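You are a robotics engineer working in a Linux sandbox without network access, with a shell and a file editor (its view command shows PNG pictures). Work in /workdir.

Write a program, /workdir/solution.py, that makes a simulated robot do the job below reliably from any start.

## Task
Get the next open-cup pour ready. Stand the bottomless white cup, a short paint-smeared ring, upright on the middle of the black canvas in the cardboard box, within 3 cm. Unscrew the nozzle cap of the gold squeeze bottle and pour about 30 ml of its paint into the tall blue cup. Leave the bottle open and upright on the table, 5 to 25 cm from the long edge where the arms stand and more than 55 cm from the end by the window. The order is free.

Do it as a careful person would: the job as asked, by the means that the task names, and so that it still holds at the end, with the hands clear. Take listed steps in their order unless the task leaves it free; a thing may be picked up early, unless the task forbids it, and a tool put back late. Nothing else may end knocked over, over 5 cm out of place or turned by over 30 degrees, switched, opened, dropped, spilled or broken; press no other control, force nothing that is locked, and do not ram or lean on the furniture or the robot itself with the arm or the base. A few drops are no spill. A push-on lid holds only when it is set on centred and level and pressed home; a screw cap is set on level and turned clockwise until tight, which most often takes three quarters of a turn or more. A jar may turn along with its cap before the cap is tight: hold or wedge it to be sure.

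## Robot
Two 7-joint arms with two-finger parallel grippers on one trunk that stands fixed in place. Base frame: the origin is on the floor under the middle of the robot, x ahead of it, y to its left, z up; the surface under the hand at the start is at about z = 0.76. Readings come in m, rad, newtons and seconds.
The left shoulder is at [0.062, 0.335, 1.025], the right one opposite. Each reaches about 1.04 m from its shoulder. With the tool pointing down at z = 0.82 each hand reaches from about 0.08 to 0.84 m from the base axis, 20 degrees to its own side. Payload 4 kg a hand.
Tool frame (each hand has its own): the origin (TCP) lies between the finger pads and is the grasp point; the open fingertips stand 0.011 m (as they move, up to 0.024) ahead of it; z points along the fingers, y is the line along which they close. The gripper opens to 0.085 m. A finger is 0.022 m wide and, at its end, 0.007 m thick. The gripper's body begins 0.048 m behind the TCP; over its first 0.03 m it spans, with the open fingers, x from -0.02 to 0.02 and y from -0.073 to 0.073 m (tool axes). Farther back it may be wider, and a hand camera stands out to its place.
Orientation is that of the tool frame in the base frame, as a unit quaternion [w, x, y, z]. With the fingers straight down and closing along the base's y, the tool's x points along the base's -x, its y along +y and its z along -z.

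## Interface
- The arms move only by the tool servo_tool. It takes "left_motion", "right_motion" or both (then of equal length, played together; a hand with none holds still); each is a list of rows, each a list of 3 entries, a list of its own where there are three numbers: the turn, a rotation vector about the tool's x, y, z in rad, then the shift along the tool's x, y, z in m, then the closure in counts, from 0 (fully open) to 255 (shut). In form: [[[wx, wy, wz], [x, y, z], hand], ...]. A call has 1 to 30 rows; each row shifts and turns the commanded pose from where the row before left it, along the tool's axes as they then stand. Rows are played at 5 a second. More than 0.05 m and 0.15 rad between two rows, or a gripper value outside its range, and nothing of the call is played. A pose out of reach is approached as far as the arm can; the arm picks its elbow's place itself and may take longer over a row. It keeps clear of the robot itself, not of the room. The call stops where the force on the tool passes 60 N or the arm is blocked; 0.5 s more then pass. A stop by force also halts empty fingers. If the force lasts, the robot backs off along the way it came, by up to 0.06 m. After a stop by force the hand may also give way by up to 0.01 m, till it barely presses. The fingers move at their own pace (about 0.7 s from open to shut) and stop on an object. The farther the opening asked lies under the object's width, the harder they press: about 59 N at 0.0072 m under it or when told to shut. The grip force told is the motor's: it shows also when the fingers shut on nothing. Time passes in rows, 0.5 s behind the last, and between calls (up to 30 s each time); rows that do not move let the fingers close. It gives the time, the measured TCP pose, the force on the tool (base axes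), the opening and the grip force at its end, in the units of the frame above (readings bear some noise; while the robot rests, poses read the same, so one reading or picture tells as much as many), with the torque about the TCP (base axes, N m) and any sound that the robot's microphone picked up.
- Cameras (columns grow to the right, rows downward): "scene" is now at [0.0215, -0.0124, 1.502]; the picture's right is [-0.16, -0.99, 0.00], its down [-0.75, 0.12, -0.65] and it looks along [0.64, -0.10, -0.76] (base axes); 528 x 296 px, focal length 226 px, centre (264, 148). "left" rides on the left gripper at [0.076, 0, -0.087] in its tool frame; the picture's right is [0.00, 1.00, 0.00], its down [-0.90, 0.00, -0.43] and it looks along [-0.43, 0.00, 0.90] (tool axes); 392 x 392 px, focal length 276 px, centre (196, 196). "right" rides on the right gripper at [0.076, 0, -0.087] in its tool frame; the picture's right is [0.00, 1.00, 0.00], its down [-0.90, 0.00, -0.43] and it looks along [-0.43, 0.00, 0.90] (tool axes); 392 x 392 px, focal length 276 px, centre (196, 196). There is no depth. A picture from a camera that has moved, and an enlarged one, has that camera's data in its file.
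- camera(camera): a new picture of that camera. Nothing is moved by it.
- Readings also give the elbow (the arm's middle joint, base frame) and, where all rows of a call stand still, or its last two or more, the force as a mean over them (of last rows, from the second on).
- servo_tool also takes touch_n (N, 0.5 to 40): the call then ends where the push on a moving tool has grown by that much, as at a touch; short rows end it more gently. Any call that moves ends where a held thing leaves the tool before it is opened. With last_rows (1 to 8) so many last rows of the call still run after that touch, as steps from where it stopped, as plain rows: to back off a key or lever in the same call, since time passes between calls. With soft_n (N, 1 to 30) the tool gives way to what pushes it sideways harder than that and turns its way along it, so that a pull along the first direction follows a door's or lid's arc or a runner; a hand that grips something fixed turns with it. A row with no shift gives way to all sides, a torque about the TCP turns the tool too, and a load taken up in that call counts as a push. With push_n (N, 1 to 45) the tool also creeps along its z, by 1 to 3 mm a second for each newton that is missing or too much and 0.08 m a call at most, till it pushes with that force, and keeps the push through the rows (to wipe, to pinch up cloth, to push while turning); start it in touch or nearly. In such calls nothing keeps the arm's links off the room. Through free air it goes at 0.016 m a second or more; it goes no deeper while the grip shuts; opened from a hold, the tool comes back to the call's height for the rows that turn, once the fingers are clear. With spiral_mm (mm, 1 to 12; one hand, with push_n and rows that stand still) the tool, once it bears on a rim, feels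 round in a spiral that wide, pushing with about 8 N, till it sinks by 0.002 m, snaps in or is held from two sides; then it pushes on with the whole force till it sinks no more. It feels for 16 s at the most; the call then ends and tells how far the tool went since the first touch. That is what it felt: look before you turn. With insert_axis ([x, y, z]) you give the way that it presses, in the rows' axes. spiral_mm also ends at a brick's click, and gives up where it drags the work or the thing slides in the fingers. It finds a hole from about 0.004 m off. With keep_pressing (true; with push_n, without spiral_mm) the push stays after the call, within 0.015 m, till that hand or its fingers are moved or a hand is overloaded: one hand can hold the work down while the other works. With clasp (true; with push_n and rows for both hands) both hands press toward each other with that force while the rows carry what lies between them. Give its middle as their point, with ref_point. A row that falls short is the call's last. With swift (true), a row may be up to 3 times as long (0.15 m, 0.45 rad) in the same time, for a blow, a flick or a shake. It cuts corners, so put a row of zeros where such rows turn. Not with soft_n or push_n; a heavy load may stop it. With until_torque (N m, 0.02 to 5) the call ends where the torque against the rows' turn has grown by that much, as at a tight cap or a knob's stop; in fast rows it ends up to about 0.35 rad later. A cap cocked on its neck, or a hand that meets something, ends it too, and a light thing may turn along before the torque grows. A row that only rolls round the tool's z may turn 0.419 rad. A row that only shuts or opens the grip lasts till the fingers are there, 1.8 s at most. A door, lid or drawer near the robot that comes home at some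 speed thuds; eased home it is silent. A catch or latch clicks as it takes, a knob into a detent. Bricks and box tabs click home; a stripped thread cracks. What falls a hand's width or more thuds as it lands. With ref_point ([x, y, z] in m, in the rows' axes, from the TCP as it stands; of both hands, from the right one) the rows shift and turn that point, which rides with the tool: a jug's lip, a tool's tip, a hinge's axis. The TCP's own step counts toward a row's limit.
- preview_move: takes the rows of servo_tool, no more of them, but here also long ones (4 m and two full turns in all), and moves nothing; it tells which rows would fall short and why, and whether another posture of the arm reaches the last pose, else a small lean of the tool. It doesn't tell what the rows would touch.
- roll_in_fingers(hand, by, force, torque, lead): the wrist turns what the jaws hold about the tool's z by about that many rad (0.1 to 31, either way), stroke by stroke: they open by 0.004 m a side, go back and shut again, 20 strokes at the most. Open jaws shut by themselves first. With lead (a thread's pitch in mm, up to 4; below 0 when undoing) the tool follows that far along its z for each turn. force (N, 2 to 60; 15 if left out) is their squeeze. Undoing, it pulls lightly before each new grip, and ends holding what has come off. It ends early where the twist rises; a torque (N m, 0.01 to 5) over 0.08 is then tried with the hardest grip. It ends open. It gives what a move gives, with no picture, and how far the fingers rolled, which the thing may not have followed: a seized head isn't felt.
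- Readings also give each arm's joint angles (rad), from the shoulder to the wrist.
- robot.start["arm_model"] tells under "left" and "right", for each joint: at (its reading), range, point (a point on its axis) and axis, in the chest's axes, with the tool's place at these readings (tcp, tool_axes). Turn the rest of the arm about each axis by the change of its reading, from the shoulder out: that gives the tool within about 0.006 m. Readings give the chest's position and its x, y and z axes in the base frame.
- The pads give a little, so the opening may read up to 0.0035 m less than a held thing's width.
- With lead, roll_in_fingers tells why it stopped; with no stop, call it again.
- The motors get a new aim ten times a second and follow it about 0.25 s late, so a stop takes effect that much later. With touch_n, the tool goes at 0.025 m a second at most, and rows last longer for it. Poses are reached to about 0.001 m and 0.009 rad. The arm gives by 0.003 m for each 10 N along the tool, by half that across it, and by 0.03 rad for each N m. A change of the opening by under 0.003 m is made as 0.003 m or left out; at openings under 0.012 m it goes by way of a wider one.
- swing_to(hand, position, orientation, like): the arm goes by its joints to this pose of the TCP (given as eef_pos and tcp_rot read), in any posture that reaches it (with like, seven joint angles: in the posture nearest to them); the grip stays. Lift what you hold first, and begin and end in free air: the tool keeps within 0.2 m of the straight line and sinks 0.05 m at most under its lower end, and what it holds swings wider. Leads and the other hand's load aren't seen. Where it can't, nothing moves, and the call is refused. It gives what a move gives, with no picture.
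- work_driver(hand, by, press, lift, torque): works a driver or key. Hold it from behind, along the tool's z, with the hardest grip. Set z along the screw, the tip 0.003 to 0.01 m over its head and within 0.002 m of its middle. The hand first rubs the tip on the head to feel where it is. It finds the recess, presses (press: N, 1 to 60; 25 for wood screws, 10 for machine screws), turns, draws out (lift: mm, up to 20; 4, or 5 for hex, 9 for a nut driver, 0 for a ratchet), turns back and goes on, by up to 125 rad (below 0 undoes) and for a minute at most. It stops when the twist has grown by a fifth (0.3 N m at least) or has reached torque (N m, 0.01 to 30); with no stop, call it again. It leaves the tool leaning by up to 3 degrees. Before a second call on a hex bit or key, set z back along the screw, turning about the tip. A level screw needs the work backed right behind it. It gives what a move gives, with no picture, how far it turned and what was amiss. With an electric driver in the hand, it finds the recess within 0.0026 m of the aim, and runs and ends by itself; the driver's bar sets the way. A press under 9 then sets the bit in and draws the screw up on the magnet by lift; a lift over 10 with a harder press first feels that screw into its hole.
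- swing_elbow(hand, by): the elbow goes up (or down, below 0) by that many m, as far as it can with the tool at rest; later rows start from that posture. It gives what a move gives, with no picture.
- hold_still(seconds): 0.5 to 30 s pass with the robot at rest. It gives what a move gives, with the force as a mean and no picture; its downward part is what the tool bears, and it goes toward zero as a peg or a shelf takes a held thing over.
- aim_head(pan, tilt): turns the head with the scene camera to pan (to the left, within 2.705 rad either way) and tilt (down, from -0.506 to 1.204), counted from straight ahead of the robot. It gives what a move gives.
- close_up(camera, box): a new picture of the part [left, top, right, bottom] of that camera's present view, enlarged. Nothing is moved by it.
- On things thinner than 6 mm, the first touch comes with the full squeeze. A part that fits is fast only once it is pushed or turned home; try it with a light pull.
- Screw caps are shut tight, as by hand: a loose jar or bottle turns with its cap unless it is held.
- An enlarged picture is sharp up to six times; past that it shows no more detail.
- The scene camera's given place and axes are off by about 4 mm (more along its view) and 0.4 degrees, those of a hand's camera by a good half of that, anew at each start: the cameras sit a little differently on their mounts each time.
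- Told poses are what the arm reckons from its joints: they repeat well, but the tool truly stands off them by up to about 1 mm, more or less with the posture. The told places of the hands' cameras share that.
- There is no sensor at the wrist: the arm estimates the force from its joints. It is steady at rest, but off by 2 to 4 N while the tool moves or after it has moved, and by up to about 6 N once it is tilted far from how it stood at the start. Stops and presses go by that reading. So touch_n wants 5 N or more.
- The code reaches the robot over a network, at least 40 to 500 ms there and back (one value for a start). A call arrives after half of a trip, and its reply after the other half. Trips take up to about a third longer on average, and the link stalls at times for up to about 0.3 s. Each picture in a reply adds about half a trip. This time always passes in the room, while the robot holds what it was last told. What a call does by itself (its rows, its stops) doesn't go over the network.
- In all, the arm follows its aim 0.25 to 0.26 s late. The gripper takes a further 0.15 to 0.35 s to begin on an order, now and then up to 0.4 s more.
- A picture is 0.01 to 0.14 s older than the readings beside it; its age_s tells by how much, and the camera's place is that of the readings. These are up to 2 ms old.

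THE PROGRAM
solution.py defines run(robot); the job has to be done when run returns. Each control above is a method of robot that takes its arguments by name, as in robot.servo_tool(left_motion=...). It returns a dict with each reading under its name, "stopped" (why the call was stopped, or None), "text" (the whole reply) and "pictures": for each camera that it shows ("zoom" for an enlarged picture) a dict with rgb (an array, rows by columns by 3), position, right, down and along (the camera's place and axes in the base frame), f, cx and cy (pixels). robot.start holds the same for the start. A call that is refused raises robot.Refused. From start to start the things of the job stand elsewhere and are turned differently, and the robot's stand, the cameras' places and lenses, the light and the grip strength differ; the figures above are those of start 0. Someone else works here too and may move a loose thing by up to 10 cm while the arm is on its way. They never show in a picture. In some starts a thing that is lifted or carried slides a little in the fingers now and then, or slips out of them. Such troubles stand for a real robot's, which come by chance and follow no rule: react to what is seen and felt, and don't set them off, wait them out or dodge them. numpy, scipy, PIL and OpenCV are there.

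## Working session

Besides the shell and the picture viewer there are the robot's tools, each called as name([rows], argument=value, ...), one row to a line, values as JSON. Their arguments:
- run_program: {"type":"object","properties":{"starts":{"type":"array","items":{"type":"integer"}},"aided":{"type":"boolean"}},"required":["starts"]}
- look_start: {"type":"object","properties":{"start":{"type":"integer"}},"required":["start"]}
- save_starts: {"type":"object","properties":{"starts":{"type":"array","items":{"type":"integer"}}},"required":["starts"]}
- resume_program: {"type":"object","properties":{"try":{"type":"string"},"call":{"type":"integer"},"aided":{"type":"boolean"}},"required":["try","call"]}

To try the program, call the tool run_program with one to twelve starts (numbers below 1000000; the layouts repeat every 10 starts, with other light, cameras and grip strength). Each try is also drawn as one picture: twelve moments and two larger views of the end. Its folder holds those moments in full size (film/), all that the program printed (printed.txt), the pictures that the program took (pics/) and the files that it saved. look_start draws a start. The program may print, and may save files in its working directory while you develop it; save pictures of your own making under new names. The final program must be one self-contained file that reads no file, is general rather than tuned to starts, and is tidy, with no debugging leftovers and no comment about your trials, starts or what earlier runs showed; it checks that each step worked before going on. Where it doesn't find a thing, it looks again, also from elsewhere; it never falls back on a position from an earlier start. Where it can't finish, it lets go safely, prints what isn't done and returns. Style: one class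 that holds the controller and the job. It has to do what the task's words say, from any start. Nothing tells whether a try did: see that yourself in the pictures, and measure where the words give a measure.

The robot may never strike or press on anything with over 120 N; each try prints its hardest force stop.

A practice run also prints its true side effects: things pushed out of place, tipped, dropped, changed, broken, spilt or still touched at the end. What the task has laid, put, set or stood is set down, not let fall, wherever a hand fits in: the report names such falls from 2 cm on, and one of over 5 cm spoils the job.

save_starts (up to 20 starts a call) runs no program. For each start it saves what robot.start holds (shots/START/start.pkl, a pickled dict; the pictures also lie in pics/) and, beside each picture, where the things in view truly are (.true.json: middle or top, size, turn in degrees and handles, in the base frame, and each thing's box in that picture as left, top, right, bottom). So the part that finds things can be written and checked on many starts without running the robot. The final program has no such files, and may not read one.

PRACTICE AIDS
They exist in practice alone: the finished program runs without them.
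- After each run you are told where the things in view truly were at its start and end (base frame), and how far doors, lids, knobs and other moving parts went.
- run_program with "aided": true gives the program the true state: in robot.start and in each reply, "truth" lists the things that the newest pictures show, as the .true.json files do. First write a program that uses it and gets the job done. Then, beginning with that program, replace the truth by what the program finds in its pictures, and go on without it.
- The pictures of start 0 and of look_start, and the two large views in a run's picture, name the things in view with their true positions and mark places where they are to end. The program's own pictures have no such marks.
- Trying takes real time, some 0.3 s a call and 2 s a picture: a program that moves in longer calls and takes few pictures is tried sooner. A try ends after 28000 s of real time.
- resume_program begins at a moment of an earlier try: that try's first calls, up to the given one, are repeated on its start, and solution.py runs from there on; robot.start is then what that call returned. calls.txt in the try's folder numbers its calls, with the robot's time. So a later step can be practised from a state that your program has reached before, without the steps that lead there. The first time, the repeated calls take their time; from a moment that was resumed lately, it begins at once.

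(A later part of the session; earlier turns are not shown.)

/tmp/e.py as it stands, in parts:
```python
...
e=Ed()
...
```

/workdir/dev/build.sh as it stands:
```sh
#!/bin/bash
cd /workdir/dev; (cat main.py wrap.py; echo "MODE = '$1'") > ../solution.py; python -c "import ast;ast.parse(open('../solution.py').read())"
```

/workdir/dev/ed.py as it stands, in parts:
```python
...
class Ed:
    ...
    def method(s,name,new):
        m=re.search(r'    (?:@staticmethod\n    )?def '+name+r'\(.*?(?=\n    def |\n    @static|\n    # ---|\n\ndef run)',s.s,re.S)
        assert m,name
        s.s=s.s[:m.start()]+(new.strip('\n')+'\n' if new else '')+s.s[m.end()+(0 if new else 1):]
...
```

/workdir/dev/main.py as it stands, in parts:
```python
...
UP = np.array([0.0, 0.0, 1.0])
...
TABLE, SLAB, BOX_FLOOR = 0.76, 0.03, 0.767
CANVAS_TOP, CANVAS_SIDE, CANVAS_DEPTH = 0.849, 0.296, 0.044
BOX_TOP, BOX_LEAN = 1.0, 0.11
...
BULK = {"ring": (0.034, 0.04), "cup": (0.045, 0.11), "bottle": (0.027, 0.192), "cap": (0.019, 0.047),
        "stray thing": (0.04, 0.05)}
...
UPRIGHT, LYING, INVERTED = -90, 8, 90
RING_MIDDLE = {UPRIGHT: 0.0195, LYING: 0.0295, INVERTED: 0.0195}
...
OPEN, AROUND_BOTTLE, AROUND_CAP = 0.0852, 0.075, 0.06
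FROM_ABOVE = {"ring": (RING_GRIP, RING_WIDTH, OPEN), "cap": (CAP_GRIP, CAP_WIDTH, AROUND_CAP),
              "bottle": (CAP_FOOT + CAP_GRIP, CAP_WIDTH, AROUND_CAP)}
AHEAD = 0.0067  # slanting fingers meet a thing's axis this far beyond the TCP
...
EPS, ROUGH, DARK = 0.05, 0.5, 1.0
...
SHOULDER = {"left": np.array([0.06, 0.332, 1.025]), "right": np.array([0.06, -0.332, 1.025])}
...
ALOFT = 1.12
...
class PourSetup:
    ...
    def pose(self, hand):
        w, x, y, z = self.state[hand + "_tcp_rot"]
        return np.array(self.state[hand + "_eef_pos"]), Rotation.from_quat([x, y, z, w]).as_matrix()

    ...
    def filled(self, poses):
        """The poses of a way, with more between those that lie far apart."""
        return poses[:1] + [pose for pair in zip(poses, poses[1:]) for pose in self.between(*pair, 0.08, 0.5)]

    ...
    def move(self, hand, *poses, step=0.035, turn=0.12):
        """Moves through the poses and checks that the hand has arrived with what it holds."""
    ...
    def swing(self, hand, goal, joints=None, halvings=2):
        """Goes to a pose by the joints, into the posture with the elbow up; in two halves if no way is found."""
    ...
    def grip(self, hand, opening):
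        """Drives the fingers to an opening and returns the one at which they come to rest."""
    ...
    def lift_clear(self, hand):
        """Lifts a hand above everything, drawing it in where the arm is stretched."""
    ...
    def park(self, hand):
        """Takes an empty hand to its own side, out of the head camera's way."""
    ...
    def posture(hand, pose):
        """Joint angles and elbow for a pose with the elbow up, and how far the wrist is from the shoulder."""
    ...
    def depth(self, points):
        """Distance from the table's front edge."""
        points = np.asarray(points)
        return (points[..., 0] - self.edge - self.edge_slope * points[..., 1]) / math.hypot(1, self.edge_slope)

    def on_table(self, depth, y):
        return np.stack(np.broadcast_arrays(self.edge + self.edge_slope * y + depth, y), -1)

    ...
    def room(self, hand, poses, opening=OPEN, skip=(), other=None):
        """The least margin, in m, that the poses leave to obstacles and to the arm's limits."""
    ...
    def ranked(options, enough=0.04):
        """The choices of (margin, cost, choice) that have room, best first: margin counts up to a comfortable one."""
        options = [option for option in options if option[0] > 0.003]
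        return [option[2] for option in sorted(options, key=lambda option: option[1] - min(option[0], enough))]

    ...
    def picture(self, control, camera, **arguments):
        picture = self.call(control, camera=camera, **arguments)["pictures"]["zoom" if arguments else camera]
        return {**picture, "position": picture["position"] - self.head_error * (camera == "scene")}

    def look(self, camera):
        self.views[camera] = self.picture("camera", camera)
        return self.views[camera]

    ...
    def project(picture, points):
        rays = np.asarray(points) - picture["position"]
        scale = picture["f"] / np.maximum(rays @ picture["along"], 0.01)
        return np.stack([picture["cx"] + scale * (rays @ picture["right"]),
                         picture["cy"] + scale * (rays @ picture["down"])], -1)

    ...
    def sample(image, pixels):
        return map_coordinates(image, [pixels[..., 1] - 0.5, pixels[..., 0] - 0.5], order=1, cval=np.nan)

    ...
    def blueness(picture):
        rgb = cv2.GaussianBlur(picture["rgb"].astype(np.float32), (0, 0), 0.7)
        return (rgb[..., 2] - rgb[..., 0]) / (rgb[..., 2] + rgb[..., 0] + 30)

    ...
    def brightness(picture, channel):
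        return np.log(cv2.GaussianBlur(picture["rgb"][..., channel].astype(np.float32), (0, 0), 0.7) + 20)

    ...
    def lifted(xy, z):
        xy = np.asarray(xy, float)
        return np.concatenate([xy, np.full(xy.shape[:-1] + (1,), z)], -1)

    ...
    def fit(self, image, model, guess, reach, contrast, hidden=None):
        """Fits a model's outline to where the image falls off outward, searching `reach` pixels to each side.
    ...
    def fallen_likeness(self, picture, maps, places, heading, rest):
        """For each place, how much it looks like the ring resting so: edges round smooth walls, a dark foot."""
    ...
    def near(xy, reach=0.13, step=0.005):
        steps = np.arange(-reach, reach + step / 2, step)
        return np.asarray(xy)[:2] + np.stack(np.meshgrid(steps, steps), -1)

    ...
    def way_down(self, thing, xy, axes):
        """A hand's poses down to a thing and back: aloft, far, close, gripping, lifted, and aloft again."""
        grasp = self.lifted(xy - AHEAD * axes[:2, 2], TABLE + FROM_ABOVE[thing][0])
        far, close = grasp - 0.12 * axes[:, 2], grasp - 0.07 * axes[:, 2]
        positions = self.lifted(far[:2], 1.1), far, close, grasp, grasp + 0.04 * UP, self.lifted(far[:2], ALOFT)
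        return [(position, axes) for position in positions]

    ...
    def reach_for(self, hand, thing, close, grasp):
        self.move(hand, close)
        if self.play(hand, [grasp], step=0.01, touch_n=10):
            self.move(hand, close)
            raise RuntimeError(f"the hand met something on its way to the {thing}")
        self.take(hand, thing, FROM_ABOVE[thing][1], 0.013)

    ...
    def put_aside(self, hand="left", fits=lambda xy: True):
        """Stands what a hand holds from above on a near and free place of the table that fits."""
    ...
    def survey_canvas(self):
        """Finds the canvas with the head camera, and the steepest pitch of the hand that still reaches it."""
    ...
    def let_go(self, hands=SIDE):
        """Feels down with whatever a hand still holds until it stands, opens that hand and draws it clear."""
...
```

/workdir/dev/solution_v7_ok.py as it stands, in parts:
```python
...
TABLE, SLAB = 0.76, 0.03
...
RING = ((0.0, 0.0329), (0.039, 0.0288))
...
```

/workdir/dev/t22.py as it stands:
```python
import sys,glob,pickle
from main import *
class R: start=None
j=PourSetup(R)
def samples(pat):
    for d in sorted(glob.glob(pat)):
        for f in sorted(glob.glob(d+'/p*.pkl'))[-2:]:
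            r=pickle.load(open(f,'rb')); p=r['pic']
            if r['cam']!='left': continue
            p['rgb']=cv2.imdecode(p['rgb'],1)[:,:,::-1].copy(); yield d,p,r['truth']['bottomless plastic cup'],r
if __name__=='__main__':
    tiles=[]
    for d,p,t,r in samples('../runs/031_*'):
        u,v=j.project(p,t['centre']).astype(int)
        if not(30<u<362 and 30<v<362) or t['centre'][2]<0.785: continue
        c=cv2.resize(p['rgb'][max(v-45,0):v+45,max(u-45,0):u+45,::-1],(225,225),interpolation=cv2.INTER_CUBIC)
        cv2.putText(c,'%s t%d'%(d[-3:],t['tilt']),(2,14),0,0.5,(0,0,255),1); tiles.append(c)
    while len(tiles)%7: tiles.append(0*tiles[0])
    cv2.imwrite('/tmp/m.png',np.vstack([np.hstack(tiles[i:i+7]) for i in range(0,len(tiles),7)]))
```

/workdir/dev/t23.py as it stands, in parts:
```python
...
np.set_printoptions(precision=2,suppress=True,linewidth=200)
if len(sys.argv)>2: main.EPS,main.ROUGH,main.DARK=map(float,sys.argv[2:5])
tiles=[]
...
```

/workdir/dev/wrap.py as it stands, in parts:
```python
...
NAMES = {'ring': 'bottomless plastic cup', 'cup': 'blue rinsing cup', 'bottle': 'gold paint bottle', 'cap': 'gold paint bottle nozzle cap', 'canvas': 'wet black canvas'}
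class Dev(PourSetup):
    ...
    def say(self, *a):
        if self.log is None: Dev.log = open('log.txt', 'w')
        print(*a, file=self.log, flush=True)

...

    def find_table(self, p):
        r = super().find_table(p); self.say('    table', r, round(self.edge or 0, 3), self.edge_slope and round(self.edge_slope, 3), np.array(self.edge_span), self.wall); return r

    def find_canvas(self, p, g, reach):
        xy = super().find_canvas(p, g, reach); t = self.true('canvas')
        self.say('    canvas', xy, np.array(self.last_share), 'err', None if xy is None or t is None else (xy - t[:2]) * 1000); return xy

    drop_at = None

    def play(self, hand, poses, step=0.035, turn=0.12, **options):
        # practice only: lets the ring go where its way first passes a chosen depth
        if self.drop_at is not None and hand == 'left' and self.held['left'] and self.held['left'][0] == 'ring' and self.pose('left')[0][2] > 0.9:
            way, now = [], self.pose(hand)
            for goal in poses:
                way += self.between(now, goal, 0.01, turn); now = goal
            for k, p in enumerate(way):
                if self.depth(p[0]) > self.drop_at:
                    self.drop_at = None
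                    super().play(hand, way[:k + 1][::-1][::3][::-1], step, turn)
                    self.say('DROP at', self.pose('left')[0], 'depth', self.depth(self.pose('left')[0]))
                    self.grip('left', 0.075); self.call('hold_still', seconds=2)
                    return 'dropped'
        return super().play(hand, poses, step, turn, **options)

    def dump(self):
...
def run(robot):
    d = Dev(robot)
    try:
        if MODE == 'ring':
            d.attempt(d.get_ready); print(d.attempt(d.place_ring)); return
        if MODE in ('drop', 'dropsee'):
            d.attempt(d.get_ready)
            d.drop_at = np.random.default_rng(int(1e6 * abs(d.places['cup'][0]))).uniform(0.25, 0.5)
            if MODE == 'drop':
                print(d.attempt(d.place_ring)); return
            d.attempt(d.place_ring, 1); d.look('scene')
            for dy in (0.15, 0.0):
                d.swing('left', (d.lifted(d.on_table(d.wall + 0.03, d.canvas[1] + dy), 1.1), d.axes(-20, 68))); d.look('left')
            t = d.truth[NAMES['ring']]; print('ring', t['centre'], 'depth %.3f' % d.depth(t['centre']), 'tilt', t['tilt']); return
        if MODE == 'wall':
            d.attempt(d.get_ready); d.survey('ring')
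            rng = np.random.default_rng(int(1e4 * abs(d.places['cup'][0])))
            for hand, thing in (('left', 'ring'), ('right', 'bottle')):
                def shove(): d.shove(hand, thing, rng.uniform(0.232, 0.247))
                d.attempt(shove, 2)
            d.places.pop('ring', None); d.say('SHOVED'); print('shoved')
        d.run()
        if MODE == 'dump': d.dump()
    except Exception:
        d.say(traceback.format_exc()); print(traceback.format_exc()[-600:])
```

```bash
cd /workdir/dev; ./e <<'E'
e.method('fallen_likeness','''    def fallen_likeness(self, picture, maps, places, heading, rest):
        """For each place, how much it looks like the ring resting so: edges all round white walls, a dark foot."""
        def pixels(heights, outward):
            along = (heights - RING[1][0] / 2)[..., None] * axes[:, 2]
            return self.project(picture, middles + along + np.interp(heights, *zip(*RING))[..., None] * outward)

        grain, white, streak = maps
        axes, turns = self.axes(heading, rest), np.linspace(0, 2 * np.pi, 21)[:, None]
        middles = self.lifted(places, RING_MIDDLE[rest])[:, None]
        middles[:, 0, 2] += np.where(self.depth(places) > self.wall, BOX_FLOOR, TABLE)
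        around = np.cos(turns) * axes[:, 0] + np.sin(turns) * axes[:, 1]
        flank = np.cross(axes[:, 2], middles - picture["position"])
        flank /= np.linalg.norm(flank, axis=-1, keepdims=True)
        foot, wall, top = (pixels(np.array(height), around) for height in np.linspace(0, RING[1][0], 3))
        lines = [foot, top] + [pixels(np.linspace(0, RING[1][0], 6), side * flank) for side in (1, 1, -1, -1)]
        steps = np.hstack([np.diff(line, axis=1) @ [1, 1j] for line in lines])
        grains = np.hstack([self.sample(grain, (line[:, 1:] + line[:, :-1]) / 2) for line in lines])
        ways = (steps / abs(steps)) ** 2
        support = -(grains * ways.conj()).real * abs(steps) / abs(steps).sum(1, keepdims=True)
        edges = support.sum(1) - ANISO * abs((support * ways).sum(1))  # edges that all run one way do not count
        dark = (self.sample(streak, top) - self.sample(streak, foot)).mean(1)
        self.parts = edges, self.sample(white, wall).mean(1), dark  # DEV
        return np.nan_to_num(edges + self.sample(white, wall).mean(1) + DARK * dark, nan=-1)
''')
e.rep("""        maps = (gaussian_filter(slope ** 2, 1.0) / (energy + EPS), energy / (energy + EPS),
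                light - gaussian_filter(light, 2.0))
""","""        white = WHITE * (light - np.median(light)).clip(-1, 0.4) - TINT * abs(self.blueness(picture)) - ROUGH * energy / (energy + EPS)
        maps = gaussian_filter(slope ** 2, 1.0) / (energy + EPS), white, light - gaussian_filter(light, 2.0)
""")
e.rep("EPS, ROUGH, DARK = 0.05, 0.5, 1.0","EPS, ROUGH, DARK, ANISO, WHITE, TINT = 0.05, 0.0, 1.0, 1.0, 0.3, 1.0")
E
sed -i 's/main.EPS,main.ROUGH,main.DARK=map(float,sys.argv\[2:5\])/main.EPS,main.ROUGH,main.DARK,main.ANISO,main.WHITE,main.TINT=map(float,sys.argv[2:8])/' t23.py; python t23.py '../runs/031_*'
```

```text
230 tilt 98 px 203 184 best 0.66 (320, 8) err [-0.28 -2.43] parts [0.43 0.1  0.13] up/ly/inv [ 0.42  0.66 -1.  ] opp 0.46 false 0.42 4.2s
230 tilt 98 px 109 217 best 0.74 (327, 8) err [-0.97 -1.74] parts [0.52 0.08 0.14] up/ly/inv [ 0.31  0.74 -1.  ] opp 0.45 false 0.41 4.4s
231 tilt 98 px 146 197 best 0.79 (327, 8) err [ 0.88 -1.47] parts [0.53 0.07 0.19] up/ly/inv [ 0.31  0.79 -1.  ] opp 0.57 false 0.37 4.3s
231 tilt 98 px 54 230 best 0.66 (333, 8) err [ 2.45 -1.2 ] parts [0.53 0.08 0.05] up/ly/inv [-1.    0.66  0.27] opp 0.40 false 0.29 4.1s
232 tilt 0 px 112 144 best 0.88 (7, -90) err [-0.96 -1.99] parts [0.6  0.02 0.26] up/ly/inv [ 0.88 -1.    0.6 ] opp -1.00 false 0.43 4.2s
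232 tilt 0 px 21 176 best 0.39 (240, 8) err [ -6.39 -25.34] parts [ 0.25 -0.03  0.18] up/ly/inv [-1 -1 -1] opp -1.00 false 0.39 4.2s
233 tilt 0 px 123 316 best 0.84 (0, -90) err [-1.48 -0.54] parts [ 0.62 -0.01  0.24] up/ly/inv [0.84 0.28 0.49] opp 0.18 false 0.51 4.3s
233 tilt 0 px 37 346 best 0.27 (347, 8) err [  54.41 -170.5 ] parts [0.16 0.06 0.05] up/ly/inv [-1 -1 -1] opp -1.00 false 0.27 4.5s
234 tilt 180 px 147 131 best 0.79 (-7, 90) err [-1.24 -2.01] parts [ 0.63 -0.05  0.21] up/ly/inv [0.46 0.29 0.79] opp 0.27 false 0.39 4.6s
234 tilt 180 px 55 164 best 0.63 (-7, 90) err [-1.37 -0.  ] parts [ 0.52 -0.03  0.13] up/ly/inv [0.39 0.4  0.63] opp 0.40 false 0.34 4.2s
235 tilt 0 px 136 169 best 0.79 (-7, -90) err [ 1.85 -2.69] parts [0.64 0.04 0.11] up/ly/inv [0.79 0.31 0.65] opp 0.28 false 0.33 4.2s
235 tilt 0 px 44 200 best 0.77 (7, -90) err [ 3.39 -2.35] parts [0.53 0.05 0.19] up/ly/inv [0.77 0.38 0.48] opp 0.38 false 0.46 4.0s
236 tilt 98 px 198 143 best 0.72 (113, 8) err [0.31 3.56] parts [0.47 0.09 0.16] up/ly/inv [ 0.35  0.72 -1.  ] opp 0.40 false 0.41 4.1s
236 tilt 98 px 105 177 best 0.48 (113, 8) err [1.13 1.46] parts [0.32 0.07 0.09] up/ly/inv [0.29 0.48 0.24] opp 0.39 false 0.28 3.9s
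237 tilt 0 px 258 348 best 0.83 (0, -90) err [2.23 4.59] parts [0.59 0.01 0.22] up/ly/inv [ 0.83  0.59 -1.  ] opp 0.59 false 0.47 4.1s
237 tilt 0 px 172 376 best 0.49 (0, 90) err [  67.76 -190.61] parts [0.38 0.08 0.03] up/ly/inv [-1 -1 -1] opp -1.00 false 0.49 4.0s
238 tilt 180 px 130 223 best 0.79 (7, 90) err [0.96 1.81] parts [ 0.71 -0.11  0.19] up/ly/inv [ 0.52 -1.    0.79] opp -1.00 false 0.40 4.9s
238 tilt 180 px 40 254 best 0.82 (7, 90) err [1.13 0.98] parts [ 0.67 -0.03  0.18] up/ly/inv [0.58 0.4  0.82] opp 0.40 false 0.35 5.8s
239 tilt 98 px 347 374 best 0.35 (147, 8) err [530.2  108.96] parts [ 0.32 -0.04  0.07] up/ly/inv [-1 -1 -1] opp -1.00 false 0.35 5.9s
239 tilt 98 px 264 402 best 0.27 (300, 8) err [399.82 197.08] parts [0.2  0.04 0.03] up/ly/inv [-1 -1 -1] opp -1.00 false 0.27 4.4s
```

```bash
cd /workdir/dev; ./e <<'E'
e.rep("EPS, ROUGH, DARK, ANISO, WHITE, TINT = 0.05, 0.0, 1.0, 1.0, 0.3, 1.0\n\n","")
e.rep("CANVAS_TOP, CANVAS_SIDE, CANVAS_DEPTH = 0.849, 0.296, 0.044\nBOX_TOP, BOX_LEAN = 1.0, 0.11\n",
      "CANVAS_TOP, CANVAS_SIDE, CANVAS_DEPTH, SPINNER = 0.849, 0.296, 0.044, 0.2\nBOX_FLOOR, BOX_TOP, BOX_LEAN, BOX_WIDTH = 0.767, 1.0, 0.11, 0.7\n")
e.rep("TABLE, SLAB, BOX_FLOOR = 0.76, 0.03, 0.767","TABLE, SLAB = 0.76, 0.03")
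e.rep("        self.places = {}\n","        self.places, self.lost = {}, set()\n")
e.rep("""                self.held[hand] = None
                raise RuntimeError(f"the {thing} slipped""","""                self.held[hand] = None
                self.lost.add(thing)
                raise RuntimeError(f"the {thing} slipped""")
e.rep("""        raise RuntimeError(f"the {thing} was not found")""","""        self.lost.add(thing)
        raise RuntimeError(f"the {thing} was not found")""")
e.rep("if axes[2, 2] > -0.87 and","if axes[2, 2] > -0.83 and")
e.rep("""    def stands(self):
""","""    def floor(self, points):
        \"\"\"The height of the table, or of the box's floor.\"\"\"
        return np.where(self.depth(points) > self.wall, BOX_FLOOR, TABLE)

    def stands(self):
""")
e.rep("def room(self, hand, poses, opening=OPEN, skip=(), other=None):","def room(self, hand, poses, opening=OPEN, skip=(), other=None, in_box=False):")
e.rep("""        wall = self.wall - BOX_LEAN * (centres[:, 2].clip(TABLE, BOX_TOP) - TABLE)
        for aside, top in gaps + [(wall - self.depth(centres), BOX_TOP)]:
""","""        before = self.wall - BOX_LEAN * (centres[:, 2].clip(TABLE, BOX_TOP) - TABLE) - self.depth(centres)
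        gaps.append((-before - 0.005 if in_box else before, BOX_TOP))
        if in_box:
            gaps.append((BOX_WIDTH / 2 - np.abs(centres[:, 1] - self.canvas[1]), BOX_TOP))
            gaps.append((np.linalg.norm(centres[:, :2] - self.canvas, axis=1) - SPINNER, CANVAS_TOP))
        for aside, top in gaps:
""")
e.method('fallen_likeness','''    def fallen_likeness(self, picture, maps, places, attitude):
        """For each place, how much it looks like the ring resting so: edges all round white walls, a dark foot."""
        def pixels(heights, outward):
            along = (heights - RING_MIDDLE[UPRIGHT])[..., None] * axes[:, 2]
            return self.project(picture, middles + along + np.interp(heights, *zip(*RING))[..., None] * outward)

        grain, white, streak = maps
        axes, turns = self.axes(*attitude), np.linspace(0, 2 * np.pi, 21)[:, None]
        middles = np.column_stack([places, self.floor(places) + RING_MIDDLE[attitude[1]]])[:, None]
        around = np.cos(turns) * axes[:, 0] + np.sin(turns) * axes[:, 1]
        flank = np.cross(axes[:, 2], middles - picture["position"])
        flank /= np.linalg.norm(flank, axis=-1, keepdims=True)
        foot, wall, top = (pixels(np.array(height), around) for height in np.linspace(0, RING[1][0], 3))
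        lines = [foot, top] + 2 * [pixels(np.linspace(0, RING[1][0], 6), side * flank) for side in (1, -1)]
        steps = np.hstack([np.diff(line, axis=1) @ [1, 1j] for line in lines])
        grains = np.hstack([self.sample(grain, (line[:, 1:] + line[:, :-1]) / 2) for line in lines])
        ways = (steps / abs(steps)) ** 2
        support = -(grains * ways.conj()).real * abs(steps) / abs(steps).sum(1, keepdims=True)
        edges = support.sum(1) - abs((support * ways).sum(1))  # edges that all run one way do not count
        shades = self.sample(white, wall) + self.sample(streak, top) - self.sample(streak, foot)
        return np.nan_to_num(edges + shades.mean(1), nan=-1)
''')
e.method('spot_fallen','''    def spot_fallen(self, picture, grid):
        """The likeness, place and attitude (heading, rest) of what looks most like the ring, resting in any way."""
        def best(places, attitude):
            likeness = self.fallen_likeness(picture, (grain, white, streak), places.reshape(-1, 2), attitude)
            return likeness.max(), places.reshape(-1, 2)[likeness.argmax()], attitude

        light = self.brightness(picture, 1)
        slope = cv2.Sobel(light, -1, 1, 0) + 1j * cv2.Sobel(light, -1, 0, 1)
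        grain = gaussian_filter(slope ** 2, 1.0) / (gaussian_filter(abs(slope) ** 2, 1.0) + 0.05)
        white = 0.3 * (light - np.median(light)).clip(-1, 0.4) - abs(self.blueness(picture))
        streak, found = light - gaussian_filter(light, 2.0), []
        for heading, rest in [(0, UPRIGHT), (0, INVERTED)] + [(heading, LYING) for heading in range(0, 360, 20)]:
            close_by = self.near(best(grid, (heading, rest))[1], 0.006, 0.001)
            found += [best(close_by, (heading + turn, rest)) for turn in (-7, 0, 7)]
        self.found = found  # DEV
        return max(found, key=lambda fit: fit[0])
''')
e.rep("grasp = self.lifted(xy - AHEAD * axes[:2, 2], TABLE + FROM_ABOVE[thing][0])","grasp = self.lifted(xy - AHEAD * axes[:2, 2], self.floor(xy) + FROM_ABOVE[thing][0])")
e.rep('''    def put_aside(self, hand="left", fits=lambda xy: True):
        """Stands what a hand holds from above on a near and free place of the table that fits."""
''','''    def put_aside(self, hand="left", fits=lambda xy: True, attitudes=()):
        """Stands what a hand holds on a near and free place of the table that fits, with the given axes if any."""
''')
e.rep("""            turned = Rotation.from_euler("z", bearings[0] - bearings[1] + unwind).as_matrix() @ axes
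            poses = [(self.lifted(xy, z), turned) for z in (TABLE + grip, TABLE + grip + 0.075, position[2])]
            gaps = [np.linalg.norm(xy - place) - BULK[name][0] - BULK[thing][0] for name, place in self.places.items()]
            cost = 0.07 * (np.linalg.norm(xy - position[:2]) + abs(self.depth(xy) - 0.15))
            options.append((min(self.room(hand, poses, opening, other=other), *gaps), cost, poses))
""","""            gaps = [np.linalg.norm(xy - place) - BULK[name][0] - BULK[thing][0] for name, place in self.places.items()]
            cost = 0.07 * (np.linalg.norm(xy - position[:2]) + abs(self.depth(xy) - 0.15))
            for turned in attitudes or [Rotation.from_euler("z", bearings[0] - bearings[1] + unwind).as_matrix() @ axes]:
                poses = [(self.lifted(xy, z), turned) for z in (TABLE + grip, TABLE + grip + 0.075, position[2])]
                options.append((min(self.room(hand, poses, opening, other=other), *gaps), cost, poses))
""")
e.rep("""            if fits(down[0][:2]):
                self.move(hand, over)
""","""            if fits(down[0][:2]):
                (self.swing if attitudes else self.move)(hand, over)
""")
e.rep("""    def place_ring(self):
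        if self.canvas is None:
            self.survey_canvas()
        if not (self.held["left"] or self.ring_in_box):
""","""    def leaned(self, pose):
        \"\"\"A pose of the left hand, with the wrist leaned toward the shoulder as far as the arm's length demands.\"\"\"
        pivot = np.cross(pose[0] - SHOULDER["left"], UP)
        for angle in np.arange(0, 1, 0.05):
            axes = Rotation.from_rotvec(angle * pivot / np.linalg.norm(pivot)).as_matrix() @ pose[1]
            if self.posture("left", (pose[0], axes))[2] < 0.7:
                break
        return pose[0], axes

    def search_ring(self):
        \"\"\"Looks down on the table and into the box for the ring, and then again from right over the best place.\"\"\"
        def look_down(xy, reach):
            self.swing("left", self.leaned((self.lifted(xy - [0.06, 0], ALOFT), self.axes(0, 68))))
            return self.spot_fallen(self.look("left"), self.near(xy, reach, 0.004))

        self.lift_clear("left")
        if "ring" in self.places:
            return look_down(self.places.pop("ring"), 0.12)
        found = [look_down(self.on_table(depth, self.canvas[1] + aside), 0.18)
                 for depth, asides in ((0.15, (-0.2, 0.05, 0.3)), (self.wall + 0.1, (0.25, 0.0))) for aside in asides]
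        return look_down(max(found, key=lambda fit: fit[0])[1], 0.05)

    def turn_ring(self, xy, heading, rest):
        \"\"\"Takes the fallen ring out to the open table, with a quarter turn toward upright if the hand has room.\"\"\"
        quarter, options = {UPRIGHT: 0, LYING: LYING - UPRIGHT, INVERTED: INVERTED - LYING}[rest], []
        for side in range(0, 360, 180 if rest == LYING else 15):
            for pitch in range(TURNING_PITCH, 60, -9):
                turn = quarter * (pitch == TURNING_PITCH and not (rest == LYING and side))
                aloft, *way = self.way_down("ring", xy, self.axes(heading + side, pitch))[:4]
                way.insert(0, self.leaned(aloft))
                margin = self.room("left", self.filled(way), in_box=self.depth(xy) > self.wall)
                twist = abs(self.posture("left", way[-1])[0][6])
                options.append((margin, 0.003 * twist - 0.025 * bool(turn), (way, pitch - turn)))
        for (aloft, far, close, grasp), pitch in self.ranked(options, 0.025):
            self.swing("left", aloft)
            self.grip("left", OPEN)
            self.move("left", far, step=0.02)
            try:
                self.reach_for("left", "ring", close, grasp)
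                self.move("left", far, aloft, step=0.015)
                self.put_aside("left", self.ring_headings, [self.axes(way, pitch) for way in (-105, -75, 75, 105)])
            except RuntimeError:
                if self.held["left"]:
                    self.let_go(["left"])
                else:
                    self.move("left", far, aloft)
                raise
            return
        raise RuntimeError("there is no room to take the fallen ring")

    def right_ring(self):
        \"\"\"Gets a ring that has fallen to stand upright on the table again.\"\"\"
        for _ in range(5):
            likeness, xy, (heading, rest) = self.search_ring()
            if likeness < 0.55 or (rest == UPRIGHT and self.depth(xy) < self.wall):
                self.lost.discard("ring")
                self.park("left")
                return
            self.turn_ring(xy, heading, rest)
        raise RuntimeError("the ring does not come to stand upright")

    def place_ring(self):
        if self.canvas is None:
            self.survey_canvas()
        if not (self.held["left"] or self.ring_in_box):
            if "ring" in self.lost:
                self.right_ring()
""")
e.rep("""RING_MIDDLE = {UPRIGHT: 0.0195, LYING: 0.0295, INVERTED: 0.0195}
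""","""RING_MIDDLE = {UPRIGHT: 0.0195, LYING: 0.0295, INVERTED: 0.0195}
TURNING_PITCH = 123  # of a hand that is to give it a quarter turn
""")
E
python - <<'P'
s=open('wrap.py').read()
s=s.replace("""    drop_at = None
""","""    drop_at = None

    def spot_fallen(self, picture, grid):
        s, xy, att = super().spot_fallen(picture, grid); t = self.truth.get(NAMES['ring'])
        other = max([f[0] for f in self.found if f[2][1] != att[1] or (att[1] == 8 and abs((f[2][0] - att[0] + 180) % 360 - 180) > 90)])
        self.say('    fallen %.2f' % s, att, 'next %.2f' % other, 'err', np.round(1000 * (xy - t['centre'][:2])), 'tilt', t['tilt']); return s, xy, att

    def turn_ring(self, xy, heading, rest):
        print('turn', rest, 'depth %.3f y %.2f' % (self.depth(xy), xy[1]), heading); super().turn_ring(xy, heading, rest)
""")
s=s.replace("uniform(0.25, 0.5)","uniform(0.15, 0.45)")
open('wrap.py','w').write(s)
P
./final.sh; ./build.sh drop; grep -n "def lifted" -A4 main.py
```

```text
unread attrs set()
long 742 121
1262 lines
378:    def lifted(xy, z):
379-        xy = np.asarray(xy, float)
380-        return np.concatenate([xy, np.full(xy.shape[:-1] + (1,), z)], -1)
381-
382-    def circle(self, xy, z, radius, count=48):
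```

run_program(starts=[240,241,242,244,245,246], aided=true)

```text
start 240: the program ran to its end; ended at 256 s after 103 calls; force stops 1, the hardest at 61 N; side effects: none; picture: runs/032_start240/film.png
truly, at the start (base frame, m): bottomless plastic cup middle [0.386, 0.329, 0.779], turned -85.0 degrees; wet black canvas middle [0.918, 0.047, 0.827], turned -48.0 degrees; gold paint bottle middle [0.437, -0.163, 0.839], turned 24.0 degrees; blue rinsing cup middle [0.44, 0.029, 0.815], turned -139.0 degrees; table front edge top [0.405, -0.15, 0.76], turned -90.0 degrees; gold paint bottle nozzle cap middle [0.437, -0.163, 0.928], turned 24.0 degrees
truly, at the end (base frame, m): bottomless plastic cup middle [0.947, 0.038, 0.868], turned 78.0 degrees; wet black canvas middle [0.95, 0.037, 0.827], turned -51.0 degrees; gold paint bottle middle [0.437, -0.163, 0.839], turned 24.0 degrees; blue rinsing cup middle [0.44, 0.029, 0.815], turned -139.0 degrees; table front edge top [0.405, -0.15, 0.76], turned -90.0 degrees; black paint bottle nozzle cap middle [0.7, -0.502, 0.978], turned -105.0 degrees; gold paint bottle nozzle cap middle [0.437, -0.163, 0.928], turned 24.0 degrees; cardboard splash box middle [0.931, 0.066, 0.871], turned -93.0 degrees; black paint bottle middle [0.7, -0.502, 0.864], turned -105.0 degrees; white mixing cup middle [0.65, -0.61, 0.808], turned -90.0 degrees; paint spinner middle [0.932, 0.041, 0.795], turned to -0.2 degrees (shut 0.0, open 360.0)
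truly, parts that move: paint spinner turns from 0 (shut) to 360 (open) degrees: -0 at the start, -0.2 to 0.5 on the way, -0.2 at the end
place_ring: the ring slipped out of the fingers
turn -90 depth 0.357 y 0.20 -7
place_ring: the left hand did not get where it should (stopped in row 13 (left hand): the force on the tool passed its limit at 61 N (the readings are from after the stop); the commanded pose is now the measured one)
True

start 241: the program ran to its end; ended at 171 s after 76 calls; force stops 0; side effects: none; picture: runs/032_start241/film.png
truly, at the start (base frame, m): bottomless plastic cup middle [0.442, 0.029, 0.779], turned 128.0 degrees; wet black canvas middle [0.917, -0.053, 0.827], turned -48.0 degrees; gold paint bottle middle [0.447, -0.452, 0.839], turned 21.0 degrees; blue rinsing cup middle [0.371, -0.135, 0.815], turned 165.0 degrees; table front edge top [0.405, -0.25, 0.76], turned -90.0 degrees; gold paint bottle nozzle cap middle [0.447, -0.452, 0.928], turned 21.0 degrees; black paint bottle nozzle cap middle [0.7, -0.609, 0.978], turned -105.0 degrees; black paint bottle middle [0.7, -0.609, 0.864], turned -105.0 degrees
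truly, at the end (base frame, m): bottomless plastic cup middle [0.919, -0.053, 0.868], turned 87.0 degrees; wet black canvas middle [0.917, -0.053, 0.827], turned -48.0 degrees; gold paint bottle middle [0.447, -0.452, 0.839], turned 21.0 degrees; blue rinsing cup middle [0.371, -0.135, 0.815], turned 165.0 degrees; table front edge top [0.405, -0.25, 0.76], turned -90.0 degrees; gold paint bottle nozzle cap middle [0.447, -0.452, 0.928], turned 21.0 degrees; black paint bottle nozzle cap middle [0.7, -0.609, 0.978], turned -105.0 degrees; cardboard splash box middle [0.897, -0.025, 0.871], turned -90.0 degrees; black paint bottle middle [0.7, -0.609, 0.864], turned -105.0 degrees; paint spinner middle [0.9, -0.05, 0.795], turned to -0.1 degrees (shut 0.0, open 360.0)
truly, parts that move: paint spinner turns from 0 (shut) to 360 (open) degrees: -0 at the start, -0.1 to -0 on the way, -0.1 at the end
place_ring: the ring slipped out of the fingers
True

start 242: the program ran to its end; ended at 416 s after 160 calls; force stops 0; side effects: open cup on the floor; open cup was dropped, not set down; picture: runs/032_start242/film.png
truly, at the start (base frame, m): bottomless plastic cup middle [0.467, 0.422, 0.779], turned -177.0 degrees; wet black canvas middle [0.917, -0.003, 0.827], turned -48.0 degrees; gold paint bottle middle [0.458, -0.101, 0.839], turned 74.0 degrees; blue rinsing cup middle [0.322, 0.12, 0.815], turned -85.0 degrees; table front edge top [0.405, -0.2, 0.76], turned -90.0 degrees; gold paint bottle nozzle cap middle [0.458, -0.101, 0.928], turned 74.0 degrees; black paint bottle nozzle cap middle [0.7, -0.457, 0.978], turned -105.0 degrees
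truly, at the end (base frame, m): bottomless plastic cup middle [0.388, 0.555, 0.019], turned 151.0 degrees; wet black canvas middle [0.917, -0.003, 0.827], turned -48.0 degrees; gold paint bottle middle [0.458, -0.101, 0.839], turned 74.0 degrees; blue rinsing cup middle [0.322, 0.12, 0.815], turned -85.0 degrees; table front edge top [0.405, -0.2, 0.76], turned -90.0 degrees; black paint bottle nozzle cap middle [0.7, -0.457, 0.978], turned -105.0 degrees; black paint bottle middle [0.7, -0.457, 0.864], turned -105.0 degrees; gold paint bottle nozzle cap middle [0.458, -0.101, 0.928], turned 74.0 degrees
truly, parts that move: paint spinner turns from 0 (shut) to 360 (open) degrees: -0 at the start, -0 to -0 on the way, -0 at the end
place_ring: the ring slipped out of the fingers
turn 8 depth 0.168 y 0.41 327
place_ring: the ring slipped out of the fingers
place_ring: the ring was not found
place_ring: the ring was not found
place_ring: the ring was not found
place_ring: the ring was not found
False

start 244: the program ran to its end; ended at 198 s after 74 calls; force stops 0; side effects: none; picture: runs/032_start244/film.png
truly, at the start (base frame, m): bottomless plastic cup middle [0.554, 0.163, 0.779], turned -152.0 degrees; wet black canvas middle [0.967, -0.003, 0.827], turned -48.0 degrees; gold paint bottle middle [0.404, -0.318, 0.839], turned -131.0 degrees; blue rinsing cup middle [0.38, -0.013, 0.815], turned -179.0 degrees; table front edge top [0.455, -0.2, 0.76], turned -90.0 degrees; gold paint bottle nozzle cap middle [0.404, -0.318, 0.928], turned -131.0 degrees
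truly, at the end (base frame, m): bottomless plastic cup middle [0.968, -0.004, 0.868], turned -145.0 degrees; wet black canvas middle [0.968, -0.003, 0.827], turned -48.0 degrees; gold paint bottle middle [0.404, -0.318, 0.839], turned -131.0 degrees; blue rinsing cup middle [0.38, -0.013, 0.815], turned -179.0 degrees; table front edge top [0.455, -0.2, 0.76], turned -90.0 degrees; gold paint bottle nozzle cap middle [0.404, -0.318, 0.928], turned -131.0 degrees; black paint bottle nozzle cap middle [0.75, -0.448, 0.978], turned -105.0 degrees; cardboard splash box middle [0.947, 0.025, 0.871], turned -90.0 degrees; paint spinner middle [0.95, 0.0, 0.795], turned to -0.3 degrees (shut 0.0, open 360.0); black paint bottle middle [0.75, -0.448, 0.864], turned -105.0 degrees
truly, parts that move: paint spinner turns from 0 (shut) to 360 (open) degrees: -0 at the start, -0.3 to -0 on the way, -0.3 at the end
place_ring: the ring slipped out of the fingers
True

start 245: the program ran to its end; ended at 565 s after 201 calls; force stops 0; side effects: open cup tipped; open cup was dropped, not set down; picture: runs/032_start245/film.png
truly, at the start (base frame, m): bottomless plastic cup middle [0.288, 0.269, 0.779], turned -170.0 degrees; wet black canvas middle [0.867, -0.053, 0.827], turned -48.0 degrees; gold paint bottle middle [0.413, -0.493, 0.839], turned 146.0 degrees; blue rinsing cup middle [0.359, -0.11, 0.815], turned -48.0 degrees; table front edge top [0.355, -0.25, 0.76], turned -90.0 degrees; gold paint bottle nozzle cap middle [0.413, -0.493, 0.928], turned 146.0 degrees; black paint bottle nozzle cap middle [0.692, -0.55, 0.978], turned -105.0 degrees
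truly, at the end (base frame, m): bottomless plastic cup middle [0.653, -0.259, 0.796], turned 13.0 degrees; wet black canvas middle [0.867, -0.055, 0.827], turned -52.0 degrees; gold paint bottle middle [0.413, -0.493, 0.839], turned 146.0 degrees; blue rinsing cup middle [0.359, -0.11, 0.815], turned -48.0 degrees; table front edge top [0.355, -0.25, 0.76], turned -90.0 degrees; gold paint bottle nozzle cap middle [0.413, -0.493, 0.928], turned 146.0 degrees; black paint bottle nozzle cap middle [0.692, -0.55, 0.978], turned -105.0 degrees; black paint bottle middle [0.692, -0.55, 0.864], turned -105.0 degrees
truly, parts that move: paint spinner turns from 0 (shut) to 360 (open) degrees: -0 at the start, -4 to 0.9 on the way, -4 at the end
place_ring: the ring slipped out of the fingers
turn -90 depth 0.356 y 0.20 -7
turn 90 depth 0.157 y 0.20 7
place_ring: the fingers missed the ring
turn 90 depth 0.239 y 0.19 7
turn 8 depth 0.147 y 0.17 80
place_ring: the ring slipped out of the fingers
turn 90 depth 0.227 y 0.11 -7
place_ring: the left arm did not finish its swing
turn 90 depth 0.367 y 0.05 7
place_ring: the left arm did not finish its swing
place_ring: the ring was not found
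False

start 246: the program ran to its end; ended at 432 s after 122 calls; force stops 0; side effects: open cup tipped; picture: runs/032_start246/film.png
truly, at the start (base frame, m): bottomless plastic cup middle [0.449, 0.114, 0.779], turned -105.0 degrees; wet black canvas middle [0.868, 0.047, 0.827], turned -48.0 degrees; gold paint bottle middle [0.341, -0.166, 0.839], turned 20.0 degrees; blue rinsing cup middle [0.261, 0.194, 0.815], turned 112.0 degrees; table front edge top [0.355, -0.15, 0.76], turned -90.0 degrees; gold paint bottle nozzle cap middle [0.341, -0.166, 0.928], turned 20.0 degrees; black paint bottle nozzle cap middle [0.65, -0.494, 0.978], turned -105.0 degrees
truly, at the end (base frame, m): bottomless plastic cup middle [0.39, -0.15, 0.789], turned -82.0 degrees; wet black canvas middle [0.868, 0.047, 0.827], turned -48.0 degrees; gold paint bottle middle [0.341, -0.166, 0.839], turned 20.0 degrees; blue rinsing cup middle [0.261, 0.194, 0.815], turned 112.0 degrees; table front edge top [0.355, -0.15, 0.76], turned -90.0 degrees; black paint bottle nozzle cap middle [0.65, -0.494, 0.978], turned -105.0 degrees; black paint bottle middle [0.65, -0.494, 0.864], turned -105.0 degrees; gold paint bottle nozzle cap middle [0.341, -0.166, 0.928], turned 20.0 degrees; white mixing cup middle [0.6, -0.61, 0.808], turned -90.0 degrees
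truly, parts that move: paint spinner turns from 0 (shut) to 360 (open) degrees: -0 at the start, -0 to -0 on the way, -0 at the end
place_ring: the ring slipped out of the fingers
turn 90 depth 0.147 y 0.05 0
place_ring: the left arm did not finish its swing
turn 8 depth 0.167 y -0.15 13
place_ring: there is no room to take the fallen ring
turn 8 depth 0.168 y -0.15 7
place_ring: there is no room to take the fallen ring
turn 8 depth 0.169 y -0.15 7
place_ring: there is no room to take the fallen ring
turn 8 depth 0.168 y -0.15 7
place_ring: there is no room to take the fallen ring
False
```

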